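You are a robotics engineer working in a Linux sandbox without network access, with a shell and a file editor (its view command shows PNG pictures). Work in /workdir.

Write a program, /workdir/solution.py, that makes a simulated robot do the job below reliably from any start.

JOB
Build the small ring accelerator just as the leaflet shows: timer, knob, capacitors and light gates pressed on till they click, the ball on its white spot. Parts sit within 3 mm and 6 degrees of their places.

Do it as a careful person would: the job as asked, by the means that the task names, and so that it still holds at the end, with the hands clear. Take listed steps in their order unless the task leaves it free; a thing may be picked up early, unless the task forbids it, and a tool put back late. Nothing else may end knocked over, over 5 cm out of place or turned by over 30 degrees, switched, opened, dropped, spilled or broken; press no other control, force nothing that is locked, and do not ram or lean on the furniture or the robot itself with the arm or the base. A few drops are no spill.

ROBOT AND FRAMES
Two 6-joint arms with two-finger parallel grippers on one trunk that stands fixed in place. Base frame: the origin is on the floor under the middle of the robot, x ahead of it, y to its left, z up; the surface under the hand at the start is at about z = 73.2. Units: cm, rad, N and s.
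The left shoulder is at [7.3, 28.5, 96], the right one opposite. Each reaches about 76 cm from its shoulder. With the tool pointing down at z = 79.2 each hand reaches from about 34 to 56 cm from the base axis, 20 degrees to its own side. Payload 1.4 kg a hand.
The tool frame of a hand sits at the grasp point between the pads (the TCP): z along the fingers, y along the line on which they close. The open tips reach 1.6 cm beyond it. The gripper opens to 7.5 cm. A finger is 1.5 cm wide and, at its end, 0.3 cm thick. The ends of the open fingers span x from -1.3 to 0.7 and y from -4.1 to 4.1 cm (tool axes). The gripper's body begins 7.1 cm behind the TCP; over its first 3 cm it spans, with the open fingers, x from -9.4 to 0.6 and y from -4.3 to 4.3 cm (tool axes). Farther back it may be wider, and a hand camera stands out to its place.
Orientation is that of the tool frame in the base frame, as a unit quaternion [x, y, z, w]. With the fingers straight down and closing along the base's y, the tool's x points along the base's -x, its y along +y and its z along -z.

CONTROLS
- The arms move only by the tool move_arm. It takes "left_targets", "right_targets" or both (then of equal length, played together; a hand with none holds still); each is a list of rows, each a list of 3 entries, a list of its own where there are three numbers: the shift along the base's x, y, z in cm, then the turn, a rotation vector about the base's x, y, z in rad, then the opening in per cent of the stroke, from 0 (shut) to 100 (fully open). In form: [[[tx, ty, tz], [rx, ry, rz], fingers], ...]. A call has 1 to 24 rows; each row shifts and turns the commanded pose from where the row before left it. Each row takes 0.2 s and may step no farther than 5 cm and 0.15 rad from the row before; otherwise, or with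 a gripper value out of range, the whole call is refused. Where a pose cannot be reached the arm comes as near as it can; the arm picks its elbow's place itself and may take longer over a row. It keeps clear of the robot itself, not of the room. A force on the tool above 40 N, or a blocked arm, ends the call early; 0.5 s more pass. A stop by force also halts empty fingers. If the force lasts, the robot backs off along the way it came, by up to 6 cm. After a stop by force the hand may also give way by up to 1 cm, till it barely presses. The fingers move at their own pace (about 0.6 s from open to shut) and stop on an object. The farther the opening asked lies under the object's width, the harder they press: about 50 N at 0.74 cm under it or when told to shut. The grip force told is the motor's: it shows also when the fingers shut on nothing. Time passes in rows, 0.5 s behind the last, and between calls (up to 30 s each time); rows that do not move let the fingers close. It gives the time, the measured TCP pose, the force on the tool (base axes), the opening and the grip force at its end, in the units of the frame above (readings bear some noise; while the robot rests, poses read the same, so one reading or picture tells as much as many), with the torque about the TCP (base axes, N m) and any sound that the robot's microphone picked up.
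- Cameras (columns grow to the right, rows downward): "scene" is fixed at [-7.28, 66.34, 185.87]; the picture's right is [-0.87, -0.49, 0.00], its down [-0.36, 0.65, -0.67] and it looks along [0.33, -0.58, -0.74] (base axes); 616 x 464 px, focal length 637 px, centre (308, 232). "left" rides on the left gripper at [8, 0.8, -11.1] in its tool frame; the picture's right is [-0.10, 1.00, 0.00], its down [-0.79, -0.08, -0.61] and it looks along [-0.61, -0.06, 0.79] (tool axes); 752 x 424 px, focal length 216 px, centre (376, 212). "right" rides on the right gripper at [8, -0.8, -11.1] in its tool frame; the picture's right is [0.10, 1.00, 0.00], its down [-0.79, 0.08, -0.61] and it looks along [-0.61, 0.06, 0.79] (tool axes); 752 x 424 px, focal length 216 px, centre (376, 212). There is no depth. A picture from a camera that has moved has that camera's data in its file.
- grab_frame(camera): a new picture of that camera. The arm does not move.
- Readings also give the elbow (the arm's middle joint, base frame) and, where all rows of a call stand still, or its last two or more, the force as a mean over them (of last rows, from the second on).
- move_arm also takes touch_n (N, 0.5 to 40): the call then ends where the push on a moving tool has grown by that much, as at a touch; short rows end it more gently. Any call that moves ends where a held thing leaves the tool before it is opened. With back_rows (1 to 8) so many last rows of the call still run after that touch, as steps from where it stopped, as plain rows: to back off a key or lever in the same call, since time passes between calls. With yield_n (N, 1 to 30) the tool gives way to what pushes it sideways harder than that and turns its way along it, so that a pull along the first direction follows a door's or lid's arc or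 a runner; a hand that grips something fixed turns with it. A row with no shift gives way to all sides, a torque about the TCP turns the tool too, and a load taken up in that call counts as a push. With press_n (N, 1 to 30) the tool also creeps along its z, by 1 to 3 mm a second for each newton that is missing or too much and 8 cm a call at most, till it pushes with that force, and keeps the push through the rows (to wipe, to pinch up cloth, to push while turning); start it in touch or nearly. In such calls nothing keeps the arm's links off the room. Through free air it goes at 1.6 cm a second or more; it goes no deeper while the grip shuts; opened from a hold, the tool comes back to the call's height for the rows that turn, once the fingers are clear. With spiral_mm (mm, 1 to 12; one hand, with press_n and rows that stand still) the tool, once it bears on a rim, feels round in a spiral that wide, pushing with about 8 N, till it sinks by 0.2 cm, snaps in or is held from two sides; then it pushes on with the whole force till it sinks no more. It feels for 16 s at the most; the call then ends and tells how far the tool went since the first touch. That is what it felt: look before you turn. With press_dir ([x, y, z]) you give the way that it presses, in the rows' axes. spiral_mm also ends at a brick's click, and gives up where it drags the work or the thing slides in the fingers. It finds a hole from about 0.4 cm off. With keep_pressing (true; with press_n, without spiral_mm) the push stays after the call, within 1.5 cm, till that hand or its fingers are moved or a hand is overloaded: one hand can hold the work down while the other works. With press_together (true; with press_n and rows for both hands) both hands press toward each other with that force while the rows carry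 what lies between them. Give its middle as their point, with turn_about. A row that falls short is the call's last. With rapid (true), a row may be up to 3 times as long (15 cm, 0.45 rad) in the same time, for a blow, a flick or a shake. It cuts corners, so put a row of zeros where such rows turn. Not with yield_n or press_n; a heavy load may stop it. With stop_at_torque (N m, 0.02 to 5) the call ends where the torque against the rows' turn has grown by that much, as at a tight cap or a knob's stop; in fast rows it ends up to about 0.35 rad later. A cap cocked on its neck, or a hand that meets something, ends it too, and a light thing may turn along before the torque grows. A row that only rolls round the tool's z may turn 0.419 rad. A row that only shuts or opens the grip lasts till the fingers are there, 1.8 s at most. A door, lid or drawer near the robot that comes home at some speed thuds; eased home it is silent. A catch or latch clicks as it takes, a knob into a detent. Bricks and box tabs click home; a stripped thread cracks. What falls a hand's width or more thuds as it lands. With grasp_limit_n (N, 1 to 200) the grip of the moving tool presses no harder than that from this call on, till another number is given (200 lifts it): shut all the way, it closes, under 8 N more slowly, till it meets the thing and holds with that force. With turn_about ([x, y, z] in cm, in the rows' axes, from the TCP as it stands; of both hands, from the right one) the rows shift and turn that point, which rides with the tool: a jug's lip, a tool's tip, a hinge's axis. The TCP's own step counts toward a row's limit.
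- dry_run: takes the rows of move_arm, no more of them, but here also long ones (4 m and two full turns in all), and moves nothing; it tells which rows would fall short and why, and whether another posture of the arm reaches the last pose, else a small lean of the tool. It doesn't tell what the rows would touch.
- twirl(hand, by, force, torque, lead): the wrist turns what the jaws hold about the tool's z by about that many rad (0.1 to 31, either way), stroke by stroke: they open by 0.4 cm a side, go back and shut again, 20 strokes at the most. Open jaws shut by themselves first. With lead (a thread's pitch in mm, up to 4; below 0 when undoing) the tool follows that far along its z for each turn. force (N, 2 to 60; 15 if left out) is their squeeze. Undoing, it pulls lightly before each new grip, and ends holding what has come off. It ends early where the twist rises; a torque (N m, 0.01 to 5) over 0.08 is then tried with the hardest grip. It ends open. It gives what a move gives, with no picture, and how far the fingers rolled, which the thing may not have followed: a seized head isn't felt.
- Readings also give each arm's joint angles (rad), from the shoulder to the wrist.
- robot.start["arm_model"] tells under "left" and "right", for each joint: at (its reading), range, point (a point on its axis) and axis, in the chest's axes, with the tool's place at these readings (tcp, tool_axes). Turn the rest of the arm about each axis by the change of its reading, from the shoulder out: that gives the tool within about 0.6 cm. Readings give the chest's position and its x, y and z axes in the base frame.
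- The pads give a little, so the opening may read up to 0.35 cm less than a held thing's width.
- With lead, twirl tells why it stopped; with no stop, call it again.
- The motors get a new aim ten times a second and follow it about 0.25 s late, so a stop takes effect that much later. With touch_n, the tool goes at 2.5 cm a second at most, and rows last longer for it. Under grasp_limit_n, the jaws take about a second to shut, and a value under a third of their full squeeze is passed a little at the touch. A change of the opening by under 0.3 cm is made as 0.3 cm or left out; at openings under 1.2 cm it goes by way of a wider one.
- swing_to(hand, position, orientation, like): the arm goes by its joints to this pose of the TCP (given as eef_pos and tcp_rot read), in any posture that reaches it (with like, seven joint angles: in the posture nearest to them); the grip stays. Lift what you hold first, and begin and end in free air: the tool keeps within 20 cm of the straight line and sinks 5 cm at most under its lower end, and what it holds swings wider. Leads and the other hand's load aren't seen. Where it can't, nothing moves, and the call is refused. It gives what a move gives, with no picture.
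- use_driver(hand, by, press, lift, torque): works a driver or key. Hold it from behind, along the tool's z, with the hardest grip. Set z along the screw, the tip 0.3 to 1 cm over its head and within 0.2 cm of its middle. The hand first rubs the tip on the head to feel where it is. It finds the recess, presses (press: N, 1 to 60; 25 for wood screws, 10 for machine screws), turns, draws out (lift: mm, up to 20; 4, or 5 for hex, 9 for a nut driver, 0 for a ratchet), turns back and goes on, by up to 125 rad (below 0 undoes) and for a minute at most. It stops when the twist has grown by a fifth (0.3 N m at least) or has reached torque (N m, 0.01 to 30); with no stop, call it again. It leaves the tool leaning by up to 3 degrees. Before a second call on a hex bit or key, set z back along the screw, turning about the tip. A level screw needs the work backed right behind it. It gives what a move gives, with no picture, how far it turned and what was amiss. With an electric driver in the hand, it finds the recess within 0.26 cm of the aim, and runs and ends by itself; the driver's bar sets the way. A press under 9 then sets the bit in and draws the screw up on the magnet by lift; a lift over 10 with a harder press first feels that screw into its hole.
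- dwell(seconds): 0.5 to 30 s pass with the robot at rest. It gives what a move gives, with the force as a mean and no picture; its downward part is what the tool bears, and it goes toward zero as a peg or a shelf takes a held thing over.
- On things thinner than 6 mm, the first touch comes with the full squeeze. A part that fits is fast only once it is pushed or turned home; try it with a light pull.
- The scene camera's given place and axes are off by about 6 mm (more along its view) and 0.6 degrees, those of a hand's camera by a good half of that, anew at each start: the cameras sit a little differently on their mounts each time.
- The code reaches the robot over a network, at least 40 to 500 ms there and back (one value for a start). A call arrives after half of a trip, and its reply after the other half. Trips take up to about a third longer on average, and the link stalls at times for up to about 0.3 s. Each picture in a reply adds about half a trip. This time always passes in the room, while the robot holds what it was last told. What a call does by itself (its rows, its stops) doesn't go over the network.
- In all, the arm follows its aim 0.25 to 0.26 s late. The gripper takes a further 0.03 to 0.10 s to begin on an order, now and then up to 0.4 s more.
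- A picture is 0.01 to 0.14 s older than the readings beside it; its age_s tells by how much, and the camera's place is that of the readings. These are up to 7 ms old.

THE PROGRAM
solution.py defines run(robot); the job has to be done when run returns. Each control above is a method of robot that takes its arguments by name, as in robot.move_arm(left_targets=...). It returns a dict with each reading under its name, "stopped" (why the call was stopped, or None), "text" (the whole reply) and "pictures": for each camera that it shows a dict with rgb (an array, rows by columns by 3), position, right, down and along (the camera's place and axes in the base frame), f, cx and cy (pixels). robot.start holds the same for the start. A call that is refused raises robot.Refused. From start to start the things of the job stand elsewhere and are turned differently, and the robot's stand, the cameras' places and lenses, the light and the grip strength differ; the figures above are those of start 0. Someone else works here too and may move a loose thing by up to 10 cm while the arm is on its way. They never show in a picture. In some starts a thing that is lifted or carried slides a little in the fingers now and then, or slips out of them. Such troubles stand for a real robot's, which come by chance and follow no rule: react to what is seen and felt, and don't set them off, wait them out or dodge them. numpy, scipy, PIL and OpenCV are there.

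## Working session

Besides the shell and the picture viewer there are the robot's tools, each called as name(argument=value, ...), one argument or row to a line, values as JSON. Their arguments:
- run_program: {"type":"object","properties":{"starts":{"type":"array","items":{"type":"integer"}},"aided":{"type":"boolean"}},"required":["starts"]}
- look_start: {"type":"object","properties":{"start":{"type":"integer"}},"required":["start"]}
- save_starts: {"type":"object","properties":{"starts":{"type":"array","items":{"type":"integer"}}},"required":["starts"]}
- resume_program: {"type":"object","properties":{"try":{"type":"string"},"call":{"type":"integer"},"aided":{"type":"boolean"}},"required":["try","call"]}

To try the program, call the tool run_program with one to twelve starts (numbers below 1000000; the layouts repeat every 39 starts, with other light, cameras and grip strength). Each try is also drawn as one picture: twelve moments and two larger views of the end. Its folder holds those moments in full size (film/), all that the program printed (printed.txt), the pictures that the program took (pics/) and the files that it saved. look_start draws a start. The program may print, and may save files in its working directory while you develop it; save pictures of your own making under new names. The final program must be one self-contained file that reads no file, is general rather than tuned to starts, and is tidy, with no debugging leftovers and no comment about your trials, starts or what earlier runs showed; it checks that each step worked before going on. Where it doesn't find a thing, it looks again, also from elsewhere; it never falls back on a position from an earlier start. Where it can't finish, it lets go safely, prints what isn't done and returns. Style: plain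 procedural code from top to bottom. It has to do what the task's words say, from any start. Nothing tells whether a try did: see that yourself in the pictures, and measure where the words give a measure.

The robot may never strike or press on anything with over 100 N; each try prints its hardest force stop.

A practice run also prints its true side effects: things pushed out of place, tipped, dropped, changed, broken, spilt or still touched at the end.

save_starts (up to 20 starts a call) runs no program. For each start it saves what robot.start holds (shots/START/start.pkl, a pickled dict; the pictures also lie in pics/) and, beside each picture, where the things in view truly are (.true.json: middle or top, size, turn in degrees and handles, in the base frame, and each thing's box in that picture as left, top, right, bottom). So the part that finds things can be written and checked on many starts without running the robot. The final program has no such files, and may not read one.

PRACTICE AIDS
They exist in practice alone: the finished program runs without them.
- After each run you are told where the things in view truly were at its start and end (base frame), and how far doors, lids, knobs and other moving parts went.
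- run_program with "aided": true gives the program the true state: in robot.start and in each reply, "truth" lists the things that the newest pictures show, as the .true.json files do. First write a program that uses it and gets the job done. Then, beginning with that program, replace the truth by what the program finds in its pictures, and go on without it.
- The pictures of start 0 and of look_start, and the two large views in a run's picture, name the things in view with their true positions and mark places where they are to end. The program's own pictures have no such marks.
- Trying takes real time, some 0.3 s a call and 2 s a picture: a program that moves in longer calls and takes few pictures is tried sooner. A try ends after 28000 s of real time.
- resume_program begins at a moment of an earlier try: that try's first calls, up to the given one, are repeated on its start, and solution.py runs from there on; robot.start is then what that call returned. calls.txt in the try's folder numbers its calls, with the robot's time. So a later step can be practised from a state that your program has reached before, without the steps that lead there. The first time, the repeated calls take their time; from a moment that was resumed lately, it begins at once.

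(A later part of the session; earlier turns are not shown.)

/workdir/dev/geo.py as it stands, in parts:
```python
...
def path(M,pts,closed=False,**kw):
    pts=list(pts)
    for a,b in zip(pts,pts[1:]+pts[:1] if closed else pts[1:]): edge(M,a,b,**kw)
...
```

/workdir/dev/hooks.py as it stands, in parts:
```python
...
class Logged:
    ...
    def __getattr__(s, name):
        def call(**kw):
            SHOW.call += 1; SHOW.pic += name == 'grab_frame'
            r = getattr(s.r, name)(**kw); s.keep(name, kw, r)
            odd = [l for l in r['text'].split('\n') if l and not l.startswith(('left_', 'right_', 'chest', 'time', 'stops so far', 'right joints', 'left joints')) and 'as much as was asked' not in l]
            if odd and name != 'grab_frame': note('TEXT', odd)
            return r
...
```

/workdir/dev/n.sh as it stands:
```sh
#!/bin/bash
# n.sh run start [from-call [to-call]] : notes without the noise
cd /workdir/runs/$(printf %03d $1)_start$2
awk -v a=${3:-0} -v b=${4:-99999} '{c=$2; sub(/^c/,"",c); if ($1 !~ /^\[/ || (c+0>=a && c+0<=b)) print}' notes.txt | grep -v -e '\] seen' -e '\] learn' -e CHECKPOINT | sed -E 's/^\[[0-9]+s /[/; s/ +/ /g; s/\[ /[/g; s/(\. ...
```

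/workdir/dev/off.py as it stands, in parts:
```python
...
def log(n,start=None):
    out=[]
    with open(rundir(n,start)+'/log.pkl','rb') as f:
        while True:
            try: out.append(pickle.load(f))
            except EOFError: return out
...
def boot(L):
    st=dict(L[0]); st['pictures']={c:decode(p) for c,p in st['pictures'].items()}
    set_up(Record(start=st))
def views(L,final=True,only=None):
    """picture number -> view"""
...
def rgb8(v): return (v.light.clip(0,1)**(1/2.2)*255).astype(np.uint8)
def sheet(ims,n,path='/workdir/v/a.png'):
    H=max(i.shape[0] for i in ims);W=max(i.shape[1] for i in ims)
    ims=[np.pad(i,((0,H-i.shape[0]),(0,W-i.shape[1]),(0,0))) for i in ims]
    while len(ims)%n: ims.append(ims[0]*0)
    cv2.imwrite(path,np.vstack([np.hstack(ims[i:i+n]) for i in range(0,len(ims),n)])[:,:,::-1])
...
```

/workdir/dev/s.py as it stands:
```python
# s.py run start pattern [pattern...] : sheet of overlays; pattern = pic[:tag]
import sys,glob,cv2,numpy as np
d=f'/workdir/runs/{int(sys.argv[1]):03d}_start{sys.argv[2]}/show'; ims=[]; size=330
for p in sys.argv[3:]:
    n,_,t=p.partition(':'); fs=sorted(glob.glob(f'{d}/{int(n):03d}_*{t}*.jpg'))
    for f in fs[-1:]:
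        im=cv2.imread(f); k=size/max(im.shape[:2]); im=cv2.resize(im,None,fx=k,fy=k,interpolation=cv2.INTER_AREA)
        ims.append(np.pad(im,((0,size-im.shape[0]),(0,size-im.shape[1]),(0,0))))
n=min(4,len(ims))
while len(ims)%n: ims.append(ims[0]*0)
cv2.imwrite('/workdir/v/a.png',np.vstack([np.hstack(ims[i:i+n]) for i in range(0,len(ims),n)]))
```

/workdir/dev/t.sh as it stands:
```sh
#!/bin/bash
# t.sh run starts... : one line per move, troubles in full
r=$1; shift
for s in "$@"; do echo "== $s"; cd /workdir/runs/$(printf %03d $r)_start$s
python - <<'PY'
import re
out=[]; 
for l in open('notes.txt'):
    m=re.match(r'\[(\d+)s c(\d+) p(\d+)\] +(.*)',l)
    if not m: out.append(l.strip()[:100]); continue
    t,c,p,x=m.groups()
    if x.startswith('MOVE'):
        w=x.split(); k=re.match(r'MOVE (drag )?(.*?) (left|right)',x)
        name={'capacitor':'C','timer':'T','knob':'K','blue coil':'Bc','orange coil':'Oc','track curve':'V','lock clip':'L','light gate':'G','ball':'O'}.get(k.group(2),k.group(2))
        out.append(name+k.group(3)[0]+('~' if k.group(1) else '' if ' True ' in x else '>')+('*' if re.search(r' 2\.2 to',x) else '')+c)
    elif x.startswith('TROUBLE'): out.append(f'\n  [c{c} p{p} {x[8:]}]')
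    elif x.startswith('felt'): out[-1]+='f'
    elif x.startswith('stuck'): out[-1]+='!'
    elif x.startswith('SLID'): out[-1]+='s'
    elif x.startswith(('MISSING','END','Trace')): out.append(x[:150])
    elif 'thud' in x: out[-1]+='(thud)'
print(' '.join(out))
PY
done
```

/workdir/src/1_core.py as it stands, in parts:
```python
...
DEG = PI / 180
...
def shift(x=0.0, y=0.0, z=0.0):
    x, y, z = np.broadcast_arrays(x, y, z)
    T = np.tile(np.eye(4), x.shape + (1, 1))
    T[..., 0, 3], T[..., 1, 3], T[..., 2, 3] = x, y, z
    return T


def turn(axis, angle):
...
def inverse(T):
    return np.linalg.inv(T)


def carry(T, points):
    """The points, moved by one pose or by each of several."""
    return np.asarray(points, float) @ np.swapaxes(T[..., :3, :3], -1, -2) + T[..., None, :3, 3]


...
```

```bash
cd /workdir; ls runs/016_start17/pics | sed -n 1,5p; cat > dev/q.py <<'E'
from off import *
L=log(16,17); boot(L); V=views(L,False,{141,142})
sheet([rgb8(V[141]),rgb8(V[142])],1)
E
cd dev; python q.py; cd ..; dev/n.sh 16 12 672 720 | cut -c1-150
```

```text
000_left.json
000_left.png
000_right.json
000_right.png
000_scene.json
[c672 p121] refit 0.6 0.8 [-0.0 -0.3 0.2 -0.0 -0.1 0.0] free -0.0 [0.1 -1.2 0.8 -2.2 -0.5 -0.5]
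[c672 p121] MOVE lock clip right [18.4 11.1 74.3] 1.2 1.0 to [21.3 -31.9 74.7] True 1.4 [-0.3 -0.0 -0.9]
[c673 p121] TEXT ['head pan, tilt: [-0.5, 1.1]']
[c674 p122] recheck lock clip True 0.5 0.5 [7.0 -1.8 0.0 -2.2 -7.5 -2.9]
[c675 p122] TEXT ['head pan, tilt: [-0.5, 1.1]']
[c676 p123] found lock clip [18.5 11.2 74.3] 0.8
[c676 p123] MOVE lock clip right [18.5 11.2 74.3] 1.2 1.0 to [21.3 -31.9 74.7] True 1.4 [-0.3 0. -0.9]
[c677 p123] TEXT ['head pan, tilt: [-0.5, 1.1]']
[c678 p124] recheck lock clip True 0.4 0.5 [7.6 -1.8 0.0 -2.3 -2.7 -2.3]
[c679 p124] TEXT ['head pan, tilt: [-0.5, 1.1]']
[c680 p125] found lock clip [18.4 11.3 74.3] 0.8
[c680 p125] MOVE lock clip right [18.4 11.3 74.3] 1.2 1.0 to [21.3 -31.9 74.7] True 1.4 [-0.3 0.0 -0.9]
[c681 p125] TEXT ['head pan, tilt: [-0.5, 1.1]']
[c682 p126] recheck lock clip True 0.5 0.5 [6.5 -4.7 0.2 -0.2 -7.1 -1.6]
[c683 p126] TEXT ['head pan, tilt: [-0.5, 1.1]']
[c684 p127] found lock clip [18.5 11.2 74.3] 0.8
[c684 p127] MOVE lock clip right [18.5 11.2 74.3] 1.2 1.0 to [21.3 -31.9 74.7] True 1.4 [-0.3 0.0 -0.9]
[c685 p127] TEXT ['head pan, tilt: [-0.5, 1.1]']
[c686 p128] recheck lock clip True 0.5 0.5 [2.6 0.2 -0.4 1.3 -2.8 14.3]
[c687 p128] TEXT ['head pan, tilt: [-0.5, 1.1]']
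[c688 p129] found lock clip [18.5 11.2 74.3] 0.8
[c688 p129] MOVE lock clip right [18.5 11.2 74.3] 1.2 1.0 to [21.3 -31.9 74.7] True 1.4 [-0.3 0.0 -0.9]
[c689 p129] TEXT ['head pan, tilt: [-0.5, 1.1]']
[c690 p130] recheck lock clip True 0.3 0.4 [8.7 -8.7 0.1 -1.4 0.7 -3.6]
[c691 p130] TEXT ['head pan, tilt: [-0.5, 1.1]']
[c692 p131] found lock clip [18.4 11.1 74.3] 0.8
[c692 p131] MOVE lock clip right [18.4 11.1 74.3] 1.2 1.0 to [21.3 -31.9 74.7] True 1.4 [-0.3 -0. -0.9]
[c693 p131] TEXT ['head pan, tilt: [-0.5, 1.1]']
[c694 p132] recheck lock clip True 0.4 0.4 [5.8 0.2 -0.2 3.7 -1.4 2.2]
[c695 p132] TEXT ['head pan, tilt: [-0.5, 1.1]']
[c696 p133] found lock clip [18.4 11.3 74.3] 0.8
[c696 p133] MOVE lock clip right [18.4 11.3 74.3] 1.2 1.0 to [21.3 -31.9 74.7] True 1.4 [-0.3 0. -0.9]
[c697 p133] TEXT ['head pan, tilt: [-0.5, 1.1]']
[c698 p134] recheck lock clip True 0.4 0.5 [6.3 -3.5 -0.2 0.8 -7.6 -0.3]
[c699 p134] TEXT ['head pan, tilt: [-0.5, 1.1]']
[c700 p135] found lock clip [18.5 11.3 74.3] 0.8
[c700 p135] MOVE lock clip right [18.5 11.3 74.3] 1.2 1.0 to [21.3 -31.9 74.7] True 1.4 [-0.3 0.0 -0.9]
[c701 p135] TEXT ['head pan, tilt: [-0.5, 1.1]']
[c702 p136] recheck lock clip True 0.4 0.4 [0.3 -2.1 0.1 -0.3 -3.1 12.0]
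[c703 p136] TEXT ['head pan, tilt: [-0.5, 1.1]']
[c704 p137] found lock clip [18.4 11.2 74.3] 0.8
[c704 p137] MOVE lock clip right [18.4 11.2 74.3] 1.2 1.0 to [21.3 -31.9 74.7] True 1.4 [-0.4 -0.0 -0.9]
[c705 p137] TEXT ['head pan, tilt: [-0.5, 1.1]']
[c706 p138] recheck lock clip True 0.7 0.8 [1.8 -0.2 0.2 -0.3 -4.7 -4.8]
[c706 p138] settle [-4.5 -3.5 -0. -0.1 -3.9 -5.1]
[c707 p138] TEXT ['head pan, tilt: [-0.5, 1.1]']
[c707 p138] lower [0.4 1.2 -47.3 -0.0 -0.5 0.0] lag [0. 0. 0.] [1. 3.9 -1. ]
[c708 p138] TEXT ['head pan, tilt: [-0.5, 1.1]']
[c708 p138] lower [0.1 -1.9 -25.8 -0.5 0.0 -0. ] lag [0.0 -1.8 -6.9 ] [-0.9 -1.8 0.3]
[c709 p138] TEXT ['head pan, tilt: [-0.5, 1.1]']
[c709 p138] lower [0.2 -0.6 -10.0 0.0 0.3 0.0] lag [0.2 -2.5 -6.6] [0.5 -0.8 -0.4]
[c710 p138] TEXT ['head pan, tilt: [-0.5, 1.1]']
[c710 p138] settle [-0.5 2.0 -1.0 0.5 0.0 0.2]
[c711 p138] TEXT ['head pan, tilt: [-0.5, 1.1]']
[c712 p139] refit 0.1 0.2 [-0.3 0.1 0.2 0.2 -0.1 -0.1 ] free -0.1 [-0.9 0.1 0.2 0.6 0.1 -1.0]
[c712 p139] TROUBLE the part is not between the fingers
[c713 p139] TEXT ['head pan, tilt: [-0.5, 1.1]']
[c714 p139] TEXT ['head pan, tilt: [-0.5, 1.1]']
[c715 p139] TEXT ['head pan, tilt: [-0.5, 1.1]']
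[c715 p139] rise [1.6 1.2 -0.1 0.3 -0.1 0. ] lag [1.7 1.2 4.8] [2.9 3.9 -0.8]
[c716 p139] TEXT ['head pan, tilt: [-0.5, 1.1]']
[c716 p139] rise [-0.3 0.7 -12.1 0.5 -0.2 0.1] lag [1.4 2. 4.6] [0. 0.5 -0.1]
[c717 p139] TEXT ['head pan, tilt: [-0.5, 1.1]']
[c717 p139] rise [0.1 -0.3 -17.2 -0.2 0.1 -0.0] lag [1.6 1.6 4.5] [1.7 1.5 -1.1]
[c717 p139] MOVE lock clip right [34.7 17.5 74.2 ] 1.4 1.0 to [32.9 -41.7 74.7] True 3.4 [0.2 0.2 -0.9]
[c718 p139] TEXT ['head pan, tilt: [-0.5, 1.1]']
[c719 p139] TEXT ['head pan, tilt: [-0.5, 1.1]']
[c720 p140] recheck lock clip False 0.9 0.7 [4.0 -1.9 0.0 -0.3 -0.5 -0.4]
[c720 p140] recheck lock clip True 0.8 0.7 [1.2 0.5 0.1 1.7 0.7 0.4]
[c720 p140] settle [3.6 -1.8 0. 1.5 0.4 0.3]
```

View /workdir/v/a.png

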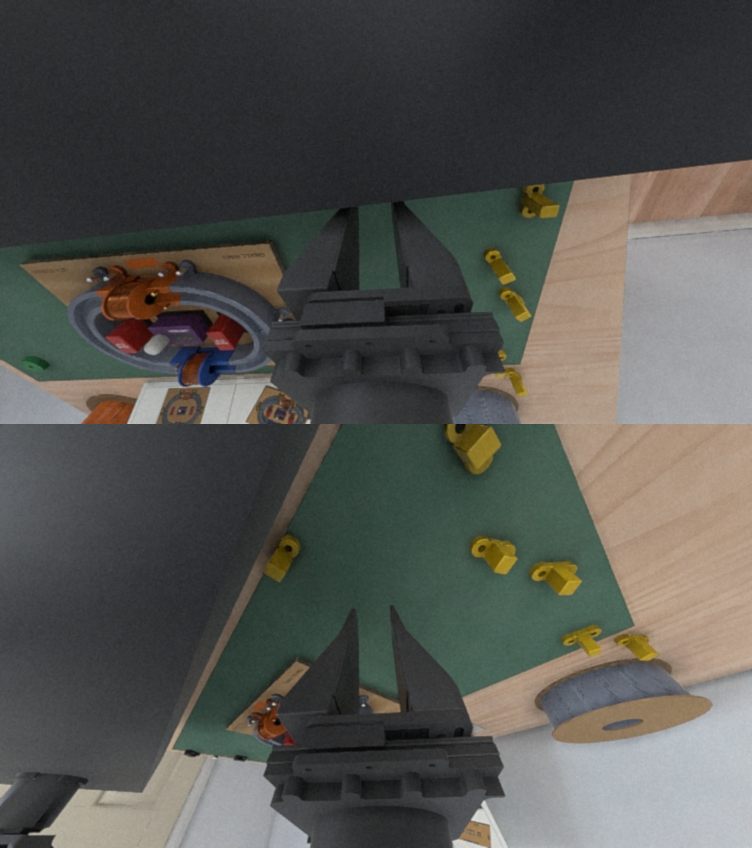

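```bash
cd /workdir; sed -i 's/grep -v -e .\\] seen./grep -v -e "head pan" -e '"'"'\\] seen'"'"'/' dev/n.sh; sed -i "s/'left joints'))/'left joints', 'head pan'))/" dev/hooks.py; dev/n.sh 16 5 1170 1204 | cut -c1-150; cat > dev/q.py <<'E'
from off import *
L=log(16,5); boot(L); V=views(L,False,{176,177,178,179,180,181})
sheet([cv2.resize(rgb8(V[k])[60:300,220:540],None,fx=1.5,fy=1.5,interpolation=cv2.INTER_CUBIC)[::-1,::-1] for k in sorted(V)],3)
for k in V: print(k,[ (t.get('name'),t.get('middle',t.get('top'))) for t in (V[k].truth or []) if 'ball' in str(t)])
E
cd dev; python q.py
```

```text
[c1170 p174] rise [1.5 0.6 -40.7 0. -0.0 0.0] lag [1.4 -0.9 4.4 ] [0.3 -0.1 -1.2]
[c1170 p174] MOVE ball right [59.6 -55.7 73.8] 1.4 1.0 to [37.9 -23.3 77.4] True 3.5 [0.4 -0.1 -0.8]
[c1172 p175] recheck green disc False 0.9 0.7 [0.5 1.4 0.3 0.3 -0.2 -5.9]
[c1172 p175] recheck ball True 0.8 0.7 [-0.1 -0.6 -0.1 0. -0. 0.0]
[c1172 p175] lower [-1.7 -0.0 -53.7 0.0 -0.0 0.0] lag [0. 0. 0.] [-2. 1.4 -1.3]
[c1173 p175] lower [-0.3 -0.3 -23.3 -0.0 0.2 -0.1] lag [-0.3 -0.3 -1.8] [-0.1 0.9 -0.5]
[c1174 p175] lower [0.0 -0.2 -9.5 0.0 0.2 -0.3 ] lag [-0.3 -0.5 -2.0] [0.2 0.1 0.9]
[c1176 p176] refit 0.7 0.6 [-0.6 -0.3 1.0 0.0 -0. 0.0] free -0.1 [1.7 -1.9 -0.1 0. 0. 0. ]
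[c1177 p176] shut 1.2 52.2 [0.2 1.1 0.7 -0.2 0.3 0.2 ]
[c1179 p177] refit 0.6 0.8 [0.0 0.2 0.2 0.0 -0.0 -0.0] free -0.1 [0.0 0.2 0.2 0.0 -0.0 -0.0]
[c1179 p177] settle [-0.6 1.9 -9.4 -0.2 -0.3 0.2]
[c1180 p177] lower [-0.2 -0.5 -17.5 -0.0 0.2 -0.2] lag [0. 0. 0.] [1. -0.3 0.5]
[c1182 p178] refit 0.6 0.6 [0.1 0.1 0.2 0.0 -0.0 -0.0] free -0.1 [0.1 0.1 0.2 0.0 -0.0 -0.1]
[c1182 p178] settle [0.4 0.7 -2.0 0.0 -0.1 -0.1 ]
[c1183 p178] lower [-0.0 0.3 -10.5 0.0 -0.0 0.3] lag [0. 0. 0.] [0.7 0. -0.2]
[c1184 p178] lower [0.2 0.3 -6.3 0.0 0.1 -0.0] lag [0.3 0.3 1.1] [-0.2 0.2 -0.4]
[c1185 p178] lower [0.2 0.3 -5.1 0.0 0.1 -0.0] lag [0.5 0.7 -0.6] [-1.1 0.3 1.6]
[c1186 p178] lower [-0.0 0.3 -4.8 0.0 0.1 -0.0] lag [0.4 1.0 -3.3] [-0.9 -0.3 4.2]
[c1187 p178] lower [-0.3 0.1 -4.6 0.0 -0.3 -0.0] lag [0.1 1.2 -6.0] [-4.2 -1.1 7.2]
[c1188 p178] held at [0.0 0.1 -4.2 0.0 -0.3 -0.0] False
[c1191 p178] rise [0.6 0.6 -2.1 0.0 -0.1 0.1] lag [0.6 0.7 2.8] [1.2 0.7 -0.8]
[c1192 p178] rise [1.3 0.1 -10.7 0.0 -0.3 0.1] lag [2.0 0.8 4.1] [0.2 -0.3 -0.2]
[c1193 p178] rise [-0.7 -1.2 -40.2 -0.0 0.2 -0.2] lag [1.3 -0.4 3.8] [-0.9 -1. -0.6]
[c1194 p179] refit 0.1 0.4 [0.1 -0.0 0.0 0. 0.0 -0. ] free -0.0 [5.3 0.3 0. -0.0 0.0 -0. ]
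[c1194 p179] TROUBLE the part does not sit on its place
[c1196 p179] MOVE ball right [37.9 -23.3 76.8] 1.4 1.0 to [37.9 -23.3 77.4] True 32.9 [0. -0. -1.]
[c1198 p180] recheck ball True 0.3 0.3 [0.3 7.0 0.4 0.5 -0.2 -0. ]
[c1200 p181] found ball [64.6 -14.0 73.9 ] 0.5
[c1202 p182] recheck ball True 0.4 0.4 [7.1 7.1 -0.0 0. 0. 0. ]
[c1202 p182] TROUBLE no grasp suits the part
176 [('running ball', None)]
177 [('running ball', None)]
178 [('running ball', None)]
179 [('running ball', None)]
180 [('running ball', None)]
181 [('running ball', None)]
```

View /workdir/v/a.png

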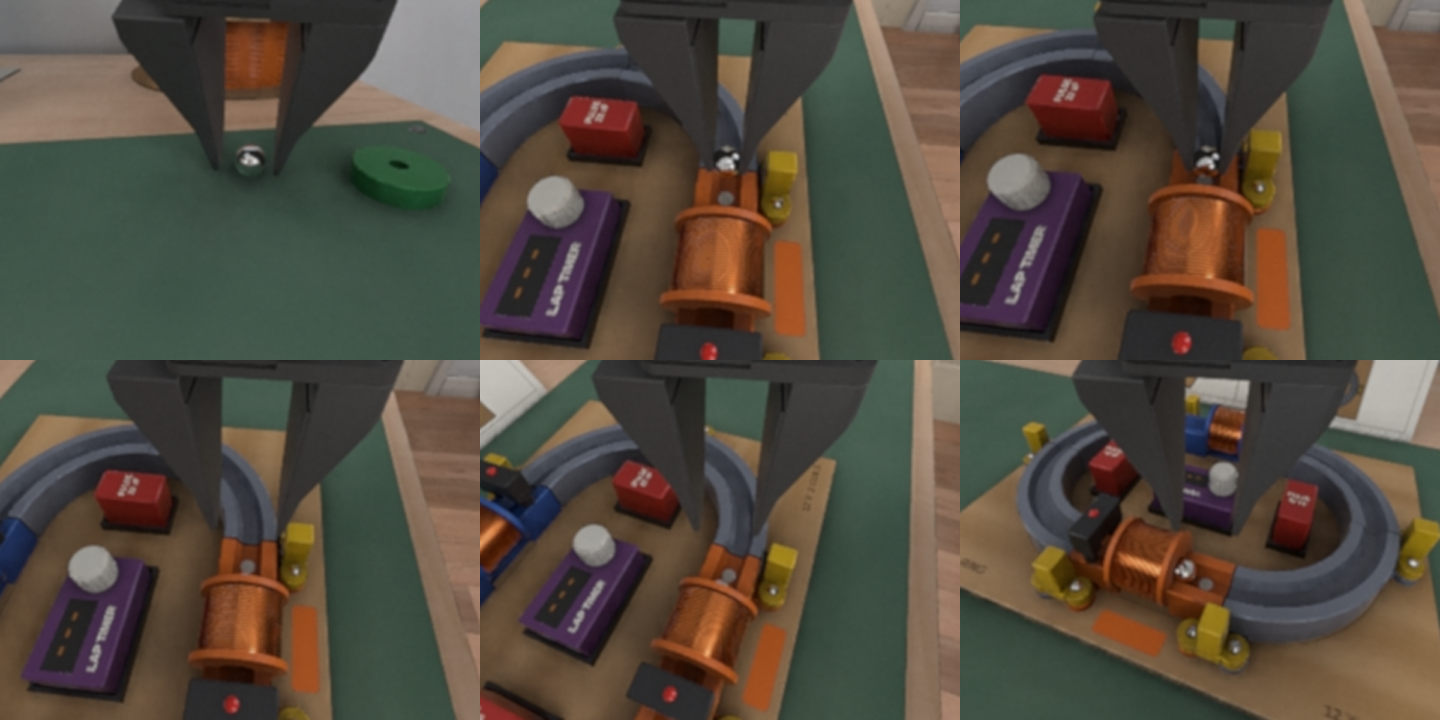

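```bash
cd /workdir; cat > dev/q.py <<'E'
from off import *
import re
for d in sorted(glob.glob('/workdir/runs/01[236]_start*')):
    n,s=int(d.split('/')[-1][:3]),int(d.split('start')[-1])
    if not os.path.exists(d+'/notes.txt') or 'MOVE ball' not in open(d+'/notes.txt').read(): continue
    L=log(n,s); B=None; rows=[]; pic=0; last=None
    c0=int(re.search(r'c(\d+) p\d+\] MOVE ball',open(d+'/notes.txt').read()).group(1))
    for i,e in enumerate(L):
        for t in e.get('truth') or []:
            if 'board' in t['name']: B=t
    if n==16 and s==5: print(B); print([t for t in L[1177]['truth'] if 'ball' in t['name']])
E
cd dev; python q.py
```

```text
{'name': 'ring board', 'centre': [46.2, -19.5, 74.7], 'size': [35.2, 25.6, 2.9], 'yaw': -90.0, 'tilt': 0, 'foot_top_z': [73.2, 76.1]}
[{'name': 'running ball', 'centre': [60.4, -55.1, 74.0], 'size': [1.4, 1.4, 1.4], 'yaw': 41.0, 'tilt': 3, 'foot_top_z': [73.2, 74.7]}]
```

```bash
cd /workdir; cat > dev/ball.py <<'E'
from off import *
import re
for d in sorted(glob.glob('/workdir/runs/%s_start*'%sys.argv[1])):
    n,s=int(d.split('/')[-1][:3]),int(d.split('start')[-1])
    if not os.path.exists(d+'/notes.txt') or 'MOVE ball' not in open(d+'/notes.txt').read(): continue
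    L=log(n,s); B=None; rows=[]; pic=0
    c0=int(re.search(r'c(\d+) p\d+\] MOVE ball',open(d+'/notes.txt').read()).group(1))
    for i,e in enumerate(L):
        if e['call']!='grab_frame': continue
        pic+=1; got={t['name']:t for t in e.get('truth') or []}
        B=got.get('ring board',B)
        if i>c0 and 'running ball' in got:
            T=shift(*B['centre'][:2])@turn('z',B['yaw']*DEG); p=carry(inverse(T),[got['running ball']['centre']])[0]
            if abs(p[0])<15 and abs(p[1])<12: rows.append(f"p{pic} {p[0]:.2f} {p[1]:.2f} {p[2]:.1f}")
    print(n,s,' | '.join(rows[:6]))
E
cd dev; python ball.py '01[236]'; ls ../runs/016_start10; tail -5 ../runs/016_start10/printed.txt
```

```text
12 0 p103 3.33 -8.04 79.3 | p104 3.13 -8.15 78.4 | p105 3.23 -8.04 76.9
12 1 p77 3.67 -8.06 79.3 | p78 3.56 -7.87 77.9 | p79 3.27 -7.99 76.9
12 2 p89 3.54 -7.84 79.2 | p90 3.54 -8.04 78.1 | p91 3.54 -8.04 76.9
12 3 p66 3.46 -7.98 79.2 | p67 3.56 -7.97 78.0 | p68 3.17 -8.00 76.9
12 4 p67 3.38 -8.09 79.6 | p68 3.38 -7.99 78.1 | p69 3.48 -8.08 76.9
12 6 p66 3.38 -8.18 79.7 | p67 3.49 -8.28 77.9 | p68 3.17 -8.00 76.9
12 7 p58 3.17 -8.10 79.5 | p59 3.48 -8.18 78.0 | p60 3.46 -7.98 76.9
16 10 p143 3.39 -8.19 79.6 | p144 3.38 -7.99 78.2 | p145 3.68 -7.98 76.9
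16 12 p192 3.55 -8.07 79.4 | p193 3.65 -8.07 77.9 | p194 3.65 -8.07 76.9
16 17 p216 3.44 -7.94 79.3 | p217 3.54 -8.14 77.9 | p218 3.44 -7.94 76.9
16 40 p158 3.76 -7.96 79.5 | p159 3.58 -8.17 77.9 | p160 3.57 -8.07 76.9
16 5 p177 3.80 -7.90 79.5 | p178 3.70 -8.00 77.9 | p179 2.10 -7.90 76.9 | p180 2.10 -7.90 76.9 | p181 2.10 -7.90 76.9 | p182 2.10 -7.90 76.9
16 54 p178 3.94 -7.93 79.6 | p179 3.64 -8.24 78.0 | p180 3.54 -8.04 76.9
calls.txt
cp
film
film.png
log.pkl
notes.txt
pics
printed.txt
show
solution.py
```

```bash
cd /workdir; cat > dev/q.py <<'E'
import re,glob,collections,numpy as np
D=collections.defaultdict(list)
for f in glob.glob('/workdir/runs/016_start*/notes.txt'):
    for l in open(f):
        m=re.search(r'p(\d+)\] +recheck (.*?) True ([\d.]+) ([\d.]+)',l)
        if m and not ('start17' in f or 'start12' in f)or m and m.group(2)!='lock clip': D[m.group(2)].append((float(m.group(3)),float(m.group(4)),f.split('start')[1].split('/')[0],m.group(1)))
for k,v in D.items():
    v.sort(key=lambda t:t[0]+.4*t[1]); print(k,len(v),'median',np.median([t[:2] for t in v],0),[f'{a:.2f}/{b:.2f} s{s}p{p}' for a,b,s,p in v[:7]])
E
python dev/q.py; dev/n.sh 16 5 352 470 | grep -v -e lower -e rise | cut -c1-130 | head -70
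```

```text
capacitor 34 median [0.9   0.915] ['0.82/0.91 s12p46', '0.82/0.92 s40p38', '0.82/0.93 s12p35', '0.83/0.91 s5p41', '0.87/0.82 s10p24', '0.83/0.92 s5p31', '0.87/0.84 s12p32']
timer 9 median [0.81 0.84] ['0.03/0.24 s12p50', '0.76/0.84 s10p42', '0.79/0.82 s5p45', '0.81/0.81 s40p42', '0.80/0.88 s54p51', '0.85/0.85 s12p51', '0.87/0.88 s17p40']
knob 7 median [0.81 0.78] ['0.81/0.62 s5p49', '0.79/0.78 s5p52', '0.76/0.87 s17p44', '0.81/0.84 s54p55', '0.87/0.82 s12p55', '0.93/0.72 s40p46', '0.94/0.78 s10p46']
blue coil 8 median [0.89  0.785] ['0.50/0.35 s54p59', '0.89/0.74 s40p50', '0.86/0.82 s12p59', '0.89/0.75 s5p56', '0.89/0.78 s54p60', '0.89/0.79 s12p62', '0.91/0.79 s10p50']
orange coil 18 median [0.65  0.365] ['0.01/0.05 s5p61', '0.59/0.29 s40p58', '0.60/0.27 s40p55', '0.60/0.29 s40p57', '0.63/0.26 s40p61', '0.64/0.28 s40p56', '0.65/0.29 s40p59']
track curve 37 median [0.94 0.82] ['0.69/0.67 s54p83', '0.76/0.54 s40p88', '0.86/0.81 s5p86', '0.93/0.69 s5p91', '0.90/0.79 s12p85', '0.91/0.77 s10p75', '0.93/0.78 s5p78']
lock clip 39 median [0.9  0.84] ['0.44/0.56 s10p83', '0.74/0.89 s54p104', '0.84/0.81 s54p139', '0.87/0.77 s10p90', '0.90/0.70 s40p96', '0.84/0.86 s10p116', '0.85/0.84 s10p85']
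light gate 52 median [0.81 0.68] ['0.00/0.17 s5p160', '0.00/0.20 s5p162', '0.00/0.31 s54p154', '0.25/0.34 s5p164', '0.30/0.35 s5p166', '0.37/0.48 s54p152', '0.66/0.65 s10p127']
ball 11 median [0.75 0.67] ['0.38/0.38 s5p180', '0.44/0.40 s5p219', '0.45/0.45 s5p182', '0.46/0.48 s5p244', '0.51/0.44 s5p194', '0.75/0.67 s12p190', '0.78/0.86 s17p214']
[c352 p66] refit 0.7 0.7 [0.0 0.2 0.0 0.1 -0.1 -0.3] free -0.1 [0.1 0.3 0.2 0.3 -0.1 -0.3]
[c352 p66] MOVE track curve left [41.0 8.4 74.3] 3.2 1.0 to [40.4 -9.1 74.2 ] True 1.4 [-0.0 0.1 -0.9]
[c355 p67] recheck track curve False 0.9 0.7 [-1.3 1.3 0.6 0.1 0.4 -0.1]
[c355 p67] recheck track curve False 0.9 0.8 [-0.6 1.1 -0.0 0.3 -0.0 -0.0]
[c355 p67] recheck track curve True 0.9 0.8 [-1.1 1.7 -0. 0.0 0.1 -0.1]
[c358 p67] settle [-0.4 -1.9 -0.0 -0.2 -0.0 -0.0]
[c360 p68] refit 0.8 0.7 [-0.2 -0.8 -0.3 0.1 0.1 0. ] free -0.1 [-0.3 -1.0 -0.5 0.1 0.2 -0.0]
[c361 p68] shut 3.3 51.9 [0.9 0.9 0.6 -0.0 -0.0 0.1]
[c363 p69] refit 0.7 0.7 [0.2 -0.6 0.9 -0.1 0.5 -1.6] free -0.2 [0.2 -0.9 0.5 -0.2 0.6 -1.6]
[c363 p69] settle [-4.3 -3.8 -4.3 -0.3 0.8 1.1]
[c364 p69] settle [1.8 -1.7 4.8 -0.4 -0.1 0.2]
[c368 p70] refit 0.7 0.6 [0.3 0.8 -0.5 -0.1 0.3 0.0] free -0.0 [0.2 -1.2 0.3 -0.3 0.5 -1.6]
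[c368 p70] settle [1.3 2.5 -0.2 -0.0 -0.2 -1.3]
[c369 p70] settle [1.0 0.3 0.7 -0.1 -0.2 -0. ]
[c370 p70] settle [0.2 1.0 0.1 -0.0 -0.0 -0.1]
[c371 p70] settle [2.2 -0.9 3.7 -0.3 -0.4 -0. ]
[c372 p70] settle [1.4 -0.0 0.7 -0.2 -0.3 0.0]
[c373 p70] settle [-1.0 0.3 -0.9 0.3 0.3 0.0]
[c383 p70] held at [0.0 -0.4 -15.2 0.0 -0.0 -0.3] False
[c384 p70] circled 0.3 [2.8 0.0 -19.5 0.3 -0.6 0.8 ] lag [3.1 0.3 -4.6] [-1.5 1. 2. ]
[c385 p70] circled 0.4 [-0.2 1.9 -12.4 -0.1 -0.2 -1.0] lag [2.9 2.4 3.5] [0. -1.3 -0.7]
[c386 p70] circled 0.3 [0.5 1.6 -4.7 -0.0 -0.5 -0.6] lag [3.7 2.1 4.2] [-3.4 2. -0.8]
[c387 p70] circled 0.3 [-0.2 1.5 -3.1 0.0 0.1 -0.6] lag [2.9 2.0 -1.9] [-2.8 0.7 0.6]
[c388 p70] circled 0.3 [-0.4 1.4 -3.2 -0. -0.0 -0.5 ] lag [2.7 2. -3.5] [-3.8 1.1 1.6]
[c389 p70] circled 0.4 [-0.0 1.3 -2.9 -0.3 -0.2 -0.3] lag [2.9 1.8 -3.2] [-0.6 -0.7 2.5]
[c389 p70] felt [-0.0 1.3 -2.9 -0.3 -0.2 -0.3] False [-0.6 -0.7 2.5]
[c391 p71] refit 0.7 0.6 [0.1 -0.4 -0.9 0.6 1.3 -0.1] free -0.1 [-0.0 -0.5 -1.6 1.0 2.1 -0.1]
[c391 p71] stuck [1.4 1.9 -3.3 1.0 -0.2 -0.3]
[c397 p72] refit 0.7 0.5 [-0.0 0.7 -2.2 1.4 2.1 0.8] free -0.1 [0.4 -2.9 -1.6 -0.3 0.9 -1.2]
[c397 p72] settle [0.1 2.1 -3.0 1.3 0.1 -0.7]
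[c398 p72] settle [1.9 1.6 -0.5 0.1 -0.1 -0.1]
[c399 p72] settle [0.3 1.0 -0.8 -0.2 0.0 0.1]
[c400 p72] settle [1.0 -1.2 4.9 -0.3 -0.0 -0. ]
[c408 p72] held at [-0.6 0.8 -20.8 0.4 -0.0 0.0] False
[c409 p72] circled 0.3 [-0.4 0.2 -19.9 -0.2 0.0 -0.3] lag [-0.9 2.1 -3.8 ] [-1.2 0.7 0. ]
[c410 p72] circled 0.4 [-0.3 0.4 -19.4 0. -0.2 0.3] lag [-1.2 2.5 -2.9] [0.4 -1.5 1.2]
[c411 p72] circled 0.5 [0.7 -0.2 -19.3 -0.0 0.1 -0.3] lag [-0.5 2.3 -3.4] [-4.3 2.5 1.7]
[c412 p72] circled 0.7 [0.0 3.2 -16.6 0.3 0.2 0.4] lag [-0.4 5.6 -0.8] [0.9 -1.6 -0.3]
[c413 p72] circled 0.3 [0.2 2.2 -15.6 -0.2 -0.1 -0.7] lag [-0.2 4.6 -2.4] [-4.9 3.7 0. ]
[c414 p72] circled 0.4 [-0.8 3.2 -15.8 0. 0.2 0.4 ] lag [-1.1 4.6 -3.7] [1. -2.2 0.5]
[c415 p72] circled 0.5 [0.5 3.0 -15.5 -0.1 0.0 -0.6] lag [-0.6 4.4 -3.1] [1.9 -3.3 -0.7]
[c416 p72] circled 0.6 [0.0 3.7 -16. 0.2 0.0 0.8] lag [-0.5 4.8 -3.9] [-1.4 0.4 0.9]
[c417 p72] circled 0.7 [-0.0 3.1 -16.8 -0.0 -0.1 -0.2] lag [-0.6 4.7 -4.3] [0.8 -1.4 0.5]
[c417 p72] felt [-0.0 3.1 -16.8 -0.0 -0.1 -0.2] False [0.8 -1.4 0.5]
[c419 p73] refit 0.7 0.6 [0.4 0.4 -1.4 0.0 0.5 0.5] free -0.1 [0.2 -2.1 -0.8 -0.1 1.1 -1.3]
[c419 p73] stuck [0.5 3.7 -16.3 -1.9 -0.3 0.3 ]
[c424 p74] refit 0.7 0.5 [0.2 0.2 -1.3 -0.1 1.0 0.4] free -0.0 [0.2 -2.3 -0.8 -0.4 1.0 -1.3]
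[c424 p74] settle [-0.7 -1.7 -1.9 -0.1 0.4 -0.0]
[c425 p74] settle [-1.3 -0.2 -4.2 0.0 0.3 -0.1]
[c433 p74] held at [-0.5 1.2 -18.8 0.2 0.1 -0.0] False
[c434 p74] circled 0.3 [1.2 -0.4 -18.2 0.0 -0.1 0.1] lag [0.0 2.3 -2.8] [-1.1 0.5 -0.5]
[c435 p74] circled 0.4 [1.0 1.1 -17.7 -0.1 -0.3 0.0] lag [1.0 3.5 -3.0] [1.2 -1.5 1.9]
[c436 p74] circled 0.5 [1.8 1.0 -18.0 0.2 0.0 0.1] lag [2.9 4.6 -3.7] [1.3 -1.3 0.5]
[c437 p74] circled 0.7 [-2.4 -2.4 -18.4 -0.0 -0.0 -0.3] lag [0.5 2.0 -3.8] [0.6 -0.9 0.4]
[c438 p74] circled 0.8 [1.1 2.2 -17.9 -0.0 0.2 0.4] lag [1.6 4.4 -3.1] [0.9 -1.4 0.5]
[c438 p74] felt [1.1 2.2 -17.9 -0.0 0.2 0.4] False [0.9 -1.4 0.5]
[c440 p75] refit 0.7 0.6 [0.3 0.3 -1.1 0.2 0.8 0.3] free -0.1 [0.2 -2. -0.8 0.0 1.1 -1.4 ]
[c440 p75] stuck [-0.3 1.8 -19.3 0.2 -0.3 0.3]
[c446 p76] refit 0.7 0.5 [0.5 0.1 -0.8 -0.2 0.4 0.3] free -0.0 [0.2 -2.2 -0.9 -0.2 1.0 -1.3]
[c446 p76] settle [0.3 1.2 -2.3 -0.8 -0. -0.0]
[c447 p76] settle [1.1 -1.0 1.6 -0.2 0.0 -0.1]
[c448 p76] settle [-1.9 1.3 -4.5 0.1 0.5 -0.0]
[c449 p76] settle [1.5 0.9 0.5 0.0 0.0 0.1]
[c450 p76] settle [-0.2 -0.8 0.0 -0.0 -0.0 -0.0]
[c451 p76] settle [-0.4 -0.7 -0.2 0.0 0.0 -0.0]
[c460 p76] held at [0.6 0.0 -17.5 -0.0 -0.0 -0.1] False
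[c461 p76] circled 0.3 [0.2 1.2 -10.6 0.3 -0.6 -0.8] lag [2.2 0.7 4.1] [-0.3 -1.3 -1.3]
[c462 p76] circled 0.3 [0.1 1.6 -4.6 0.0 -0.5 -0.7] lag [2.1 1.1 2.4] [2.7 -2.8 -1.5]
[c463 p76] circled 0.3 [0.5 1.4 -2.5 -0.1 0.0 -0.6] lag [2.4 1.0 -1.4] [1.8 -3.2 0.4]
[c463 p76] felt [0.5 1.4 -2.5 -0.1 0.0 -0.6] False [1.8 -3.2 0.4]
```

```bash
cd /workdir; dev/n.sh 16 5 620 731 | grep -v -e rise -e lower -e settle| cut -c1-130 | head -50; dev/t.sh 16 54; python dev/s.py 16 5 101:grasp 102:hand 103:hand 104:hand 105:hand 106:hand 107:hand 109:hand
```

```text
[c620 p98] refit 0.8 0.7 [-0.3 0.0 0.0 0.0 0.1 -0. ] free -0.1 [-0.4 -0.0 0.3 0. 0.4 0.0]
[c620 p98] MOVE lock clip left [50.7 3.6 74.3] 1.2 1.0 to [35.3 -14.8 74.7] True 2.3 [0.2 0.2 -0.9]
[c623 p99] recheck lock clip True 0.8 0.8 [-1.4 3.4 0.2 0.0 0.8 0.7]
[c630 p100] refit 0.7 0.7 [-1.4 1.6 1.6 0. -0.2 0.2] free -0.1 [-1.6 2.2 0.1 0.2 0.0 0.3]
[c632 p100] shut 1.0 51.6 [2.0 1.9 -4.5 -0.7 0.0 0.1]
[c634 p101] refit 0.6 0.7 [0.3 0.5 0.5 0.5 0.1 1.0] free -0.1 [0.4 0.7 0.5 0.8 -0.0 0.5]
[c640 p102] refit 0.6 0.7 [0.2 0.7 0.5 0.9 0.1 0.0] free -0.1 [0.2 0.9 0.8 1.2 0.2 -0.0]
[c653 p102] held at [-0.0 0.4 -2.7 0.0 0.2 0.1 ] False
[c655 p103] refit 0.5 0.8 [0.3 0.9 0.2 1.1 -0.1 0.5] free -0.1 [0.4 1.3 0.1 1.8 -0.3 0.6 ]
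[c655 p103] stuck [-0.2 0.2 -3.1 -0.2 0.0 -0.5]
[c660 p104] refit 0.6 0.7 [0.2 0.7 0.4 0.8 0.0 -0.0] free -0.1 [0.2 0.9 0.5 1.0 0.0 -0.2]
[c670 p104] held at [-0.9 -0.5 -2.8 -0.2 0.4 -0.2] False
[c672 p105] refit 0.5 0.8 [0.2 1. 0.5 1.1 -0.0 0.8] free -0.1 [0.1 1.3 0.5 1.6 -0.0 0.8]
[c672 p105] stuck [-0.3 0.0 -3.3 -0.3 0.2 -1.0]
[c684 p106] refit 0.5 0.8 [0.1 1.0 0.5 1.1 0.0 -0.0] free -0.1 [0.1 1.0 0.7 1.3 0.0 -0.0]
[c691 p106] held at [-0.1 0.3 -2.9 -0.3 0.7 -0.1] False
[c693 p107] refit 0.5 0.7 [0.3 1.0 0.3 1.1 -0.2 0.6] free -0.1 [0.4 1.2 0.4 1.6 -0.3 0.5]
[c693 p107] stuck [0.2 0.5 -3.5 -0.7 0.7 -0.9]
[c701 p108] refit 0.6 0.7 [0.2 0.7 0.4 0.9 0.0 -0.2] free -0.1 [0.2 0.8 0.5 1.1 -0.0 -0.2]
[c710 p108] held at [0.6 0.9 -2.8 -0.0 0.0 0.0] False
[c712 p109] refit 0.5 0.7 [0.3 1.0 0.2 1.2 -0.2 0.6] free -0.1 [0.3 1.4 0.2 2.0 -0.2 0.1]
[c712 p109] stuck [-0.4 0.2 -4.6 -0.4 -0.2 -1. ]
[c715 p109] TROUBLE the part does not go onto its place
[c718 p110] refit 0.6 0.8 [0.3 0.3 0.4 -0.1 -0.4 0.6] free -0.1 [0.3 0.4 0.1 -0.2 -0.5 0.7]
[c726 p110] set down [-0.2 0.3 -2.9 -0.2 -0.0 0.2]
[c731 p110] MOVE lock clip left [41.9 22.9 74.3] 1.2 1.0 to [35.3 -14.8 74.7] True 2.2 [-0.3 0.0 -0.9]
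== 54
Cr>62 Cr>84s Cr106f Cr>138s Cr160f Tr>190 
  [c198 p46 the arm has not arrived: stopped in row 5 (right hand): the held thing left the tool; the commanded pose is now the measured one] Tr>202 Tr225 Kr255 Bcr288 Bcr290 Ocr324 Vr353 Vl>386 Vr408 Vl>*444s Vr467 Vl>499 Vr520 Lr552 Ll582!!f! Ll668f!f Lr721!f Ll>760 Lr782 Ll>814 Lr835 Gr>863 Gr886 Gr~915 Gr~938 Gr~960 Gr~984 Gr>*1009 Gr~1012 Gr>*1042 Gl>1067 Gr>1070 Gl>1090 Gr1112f Or1146 MISSING [] END cpu 121.55 MB 341
```

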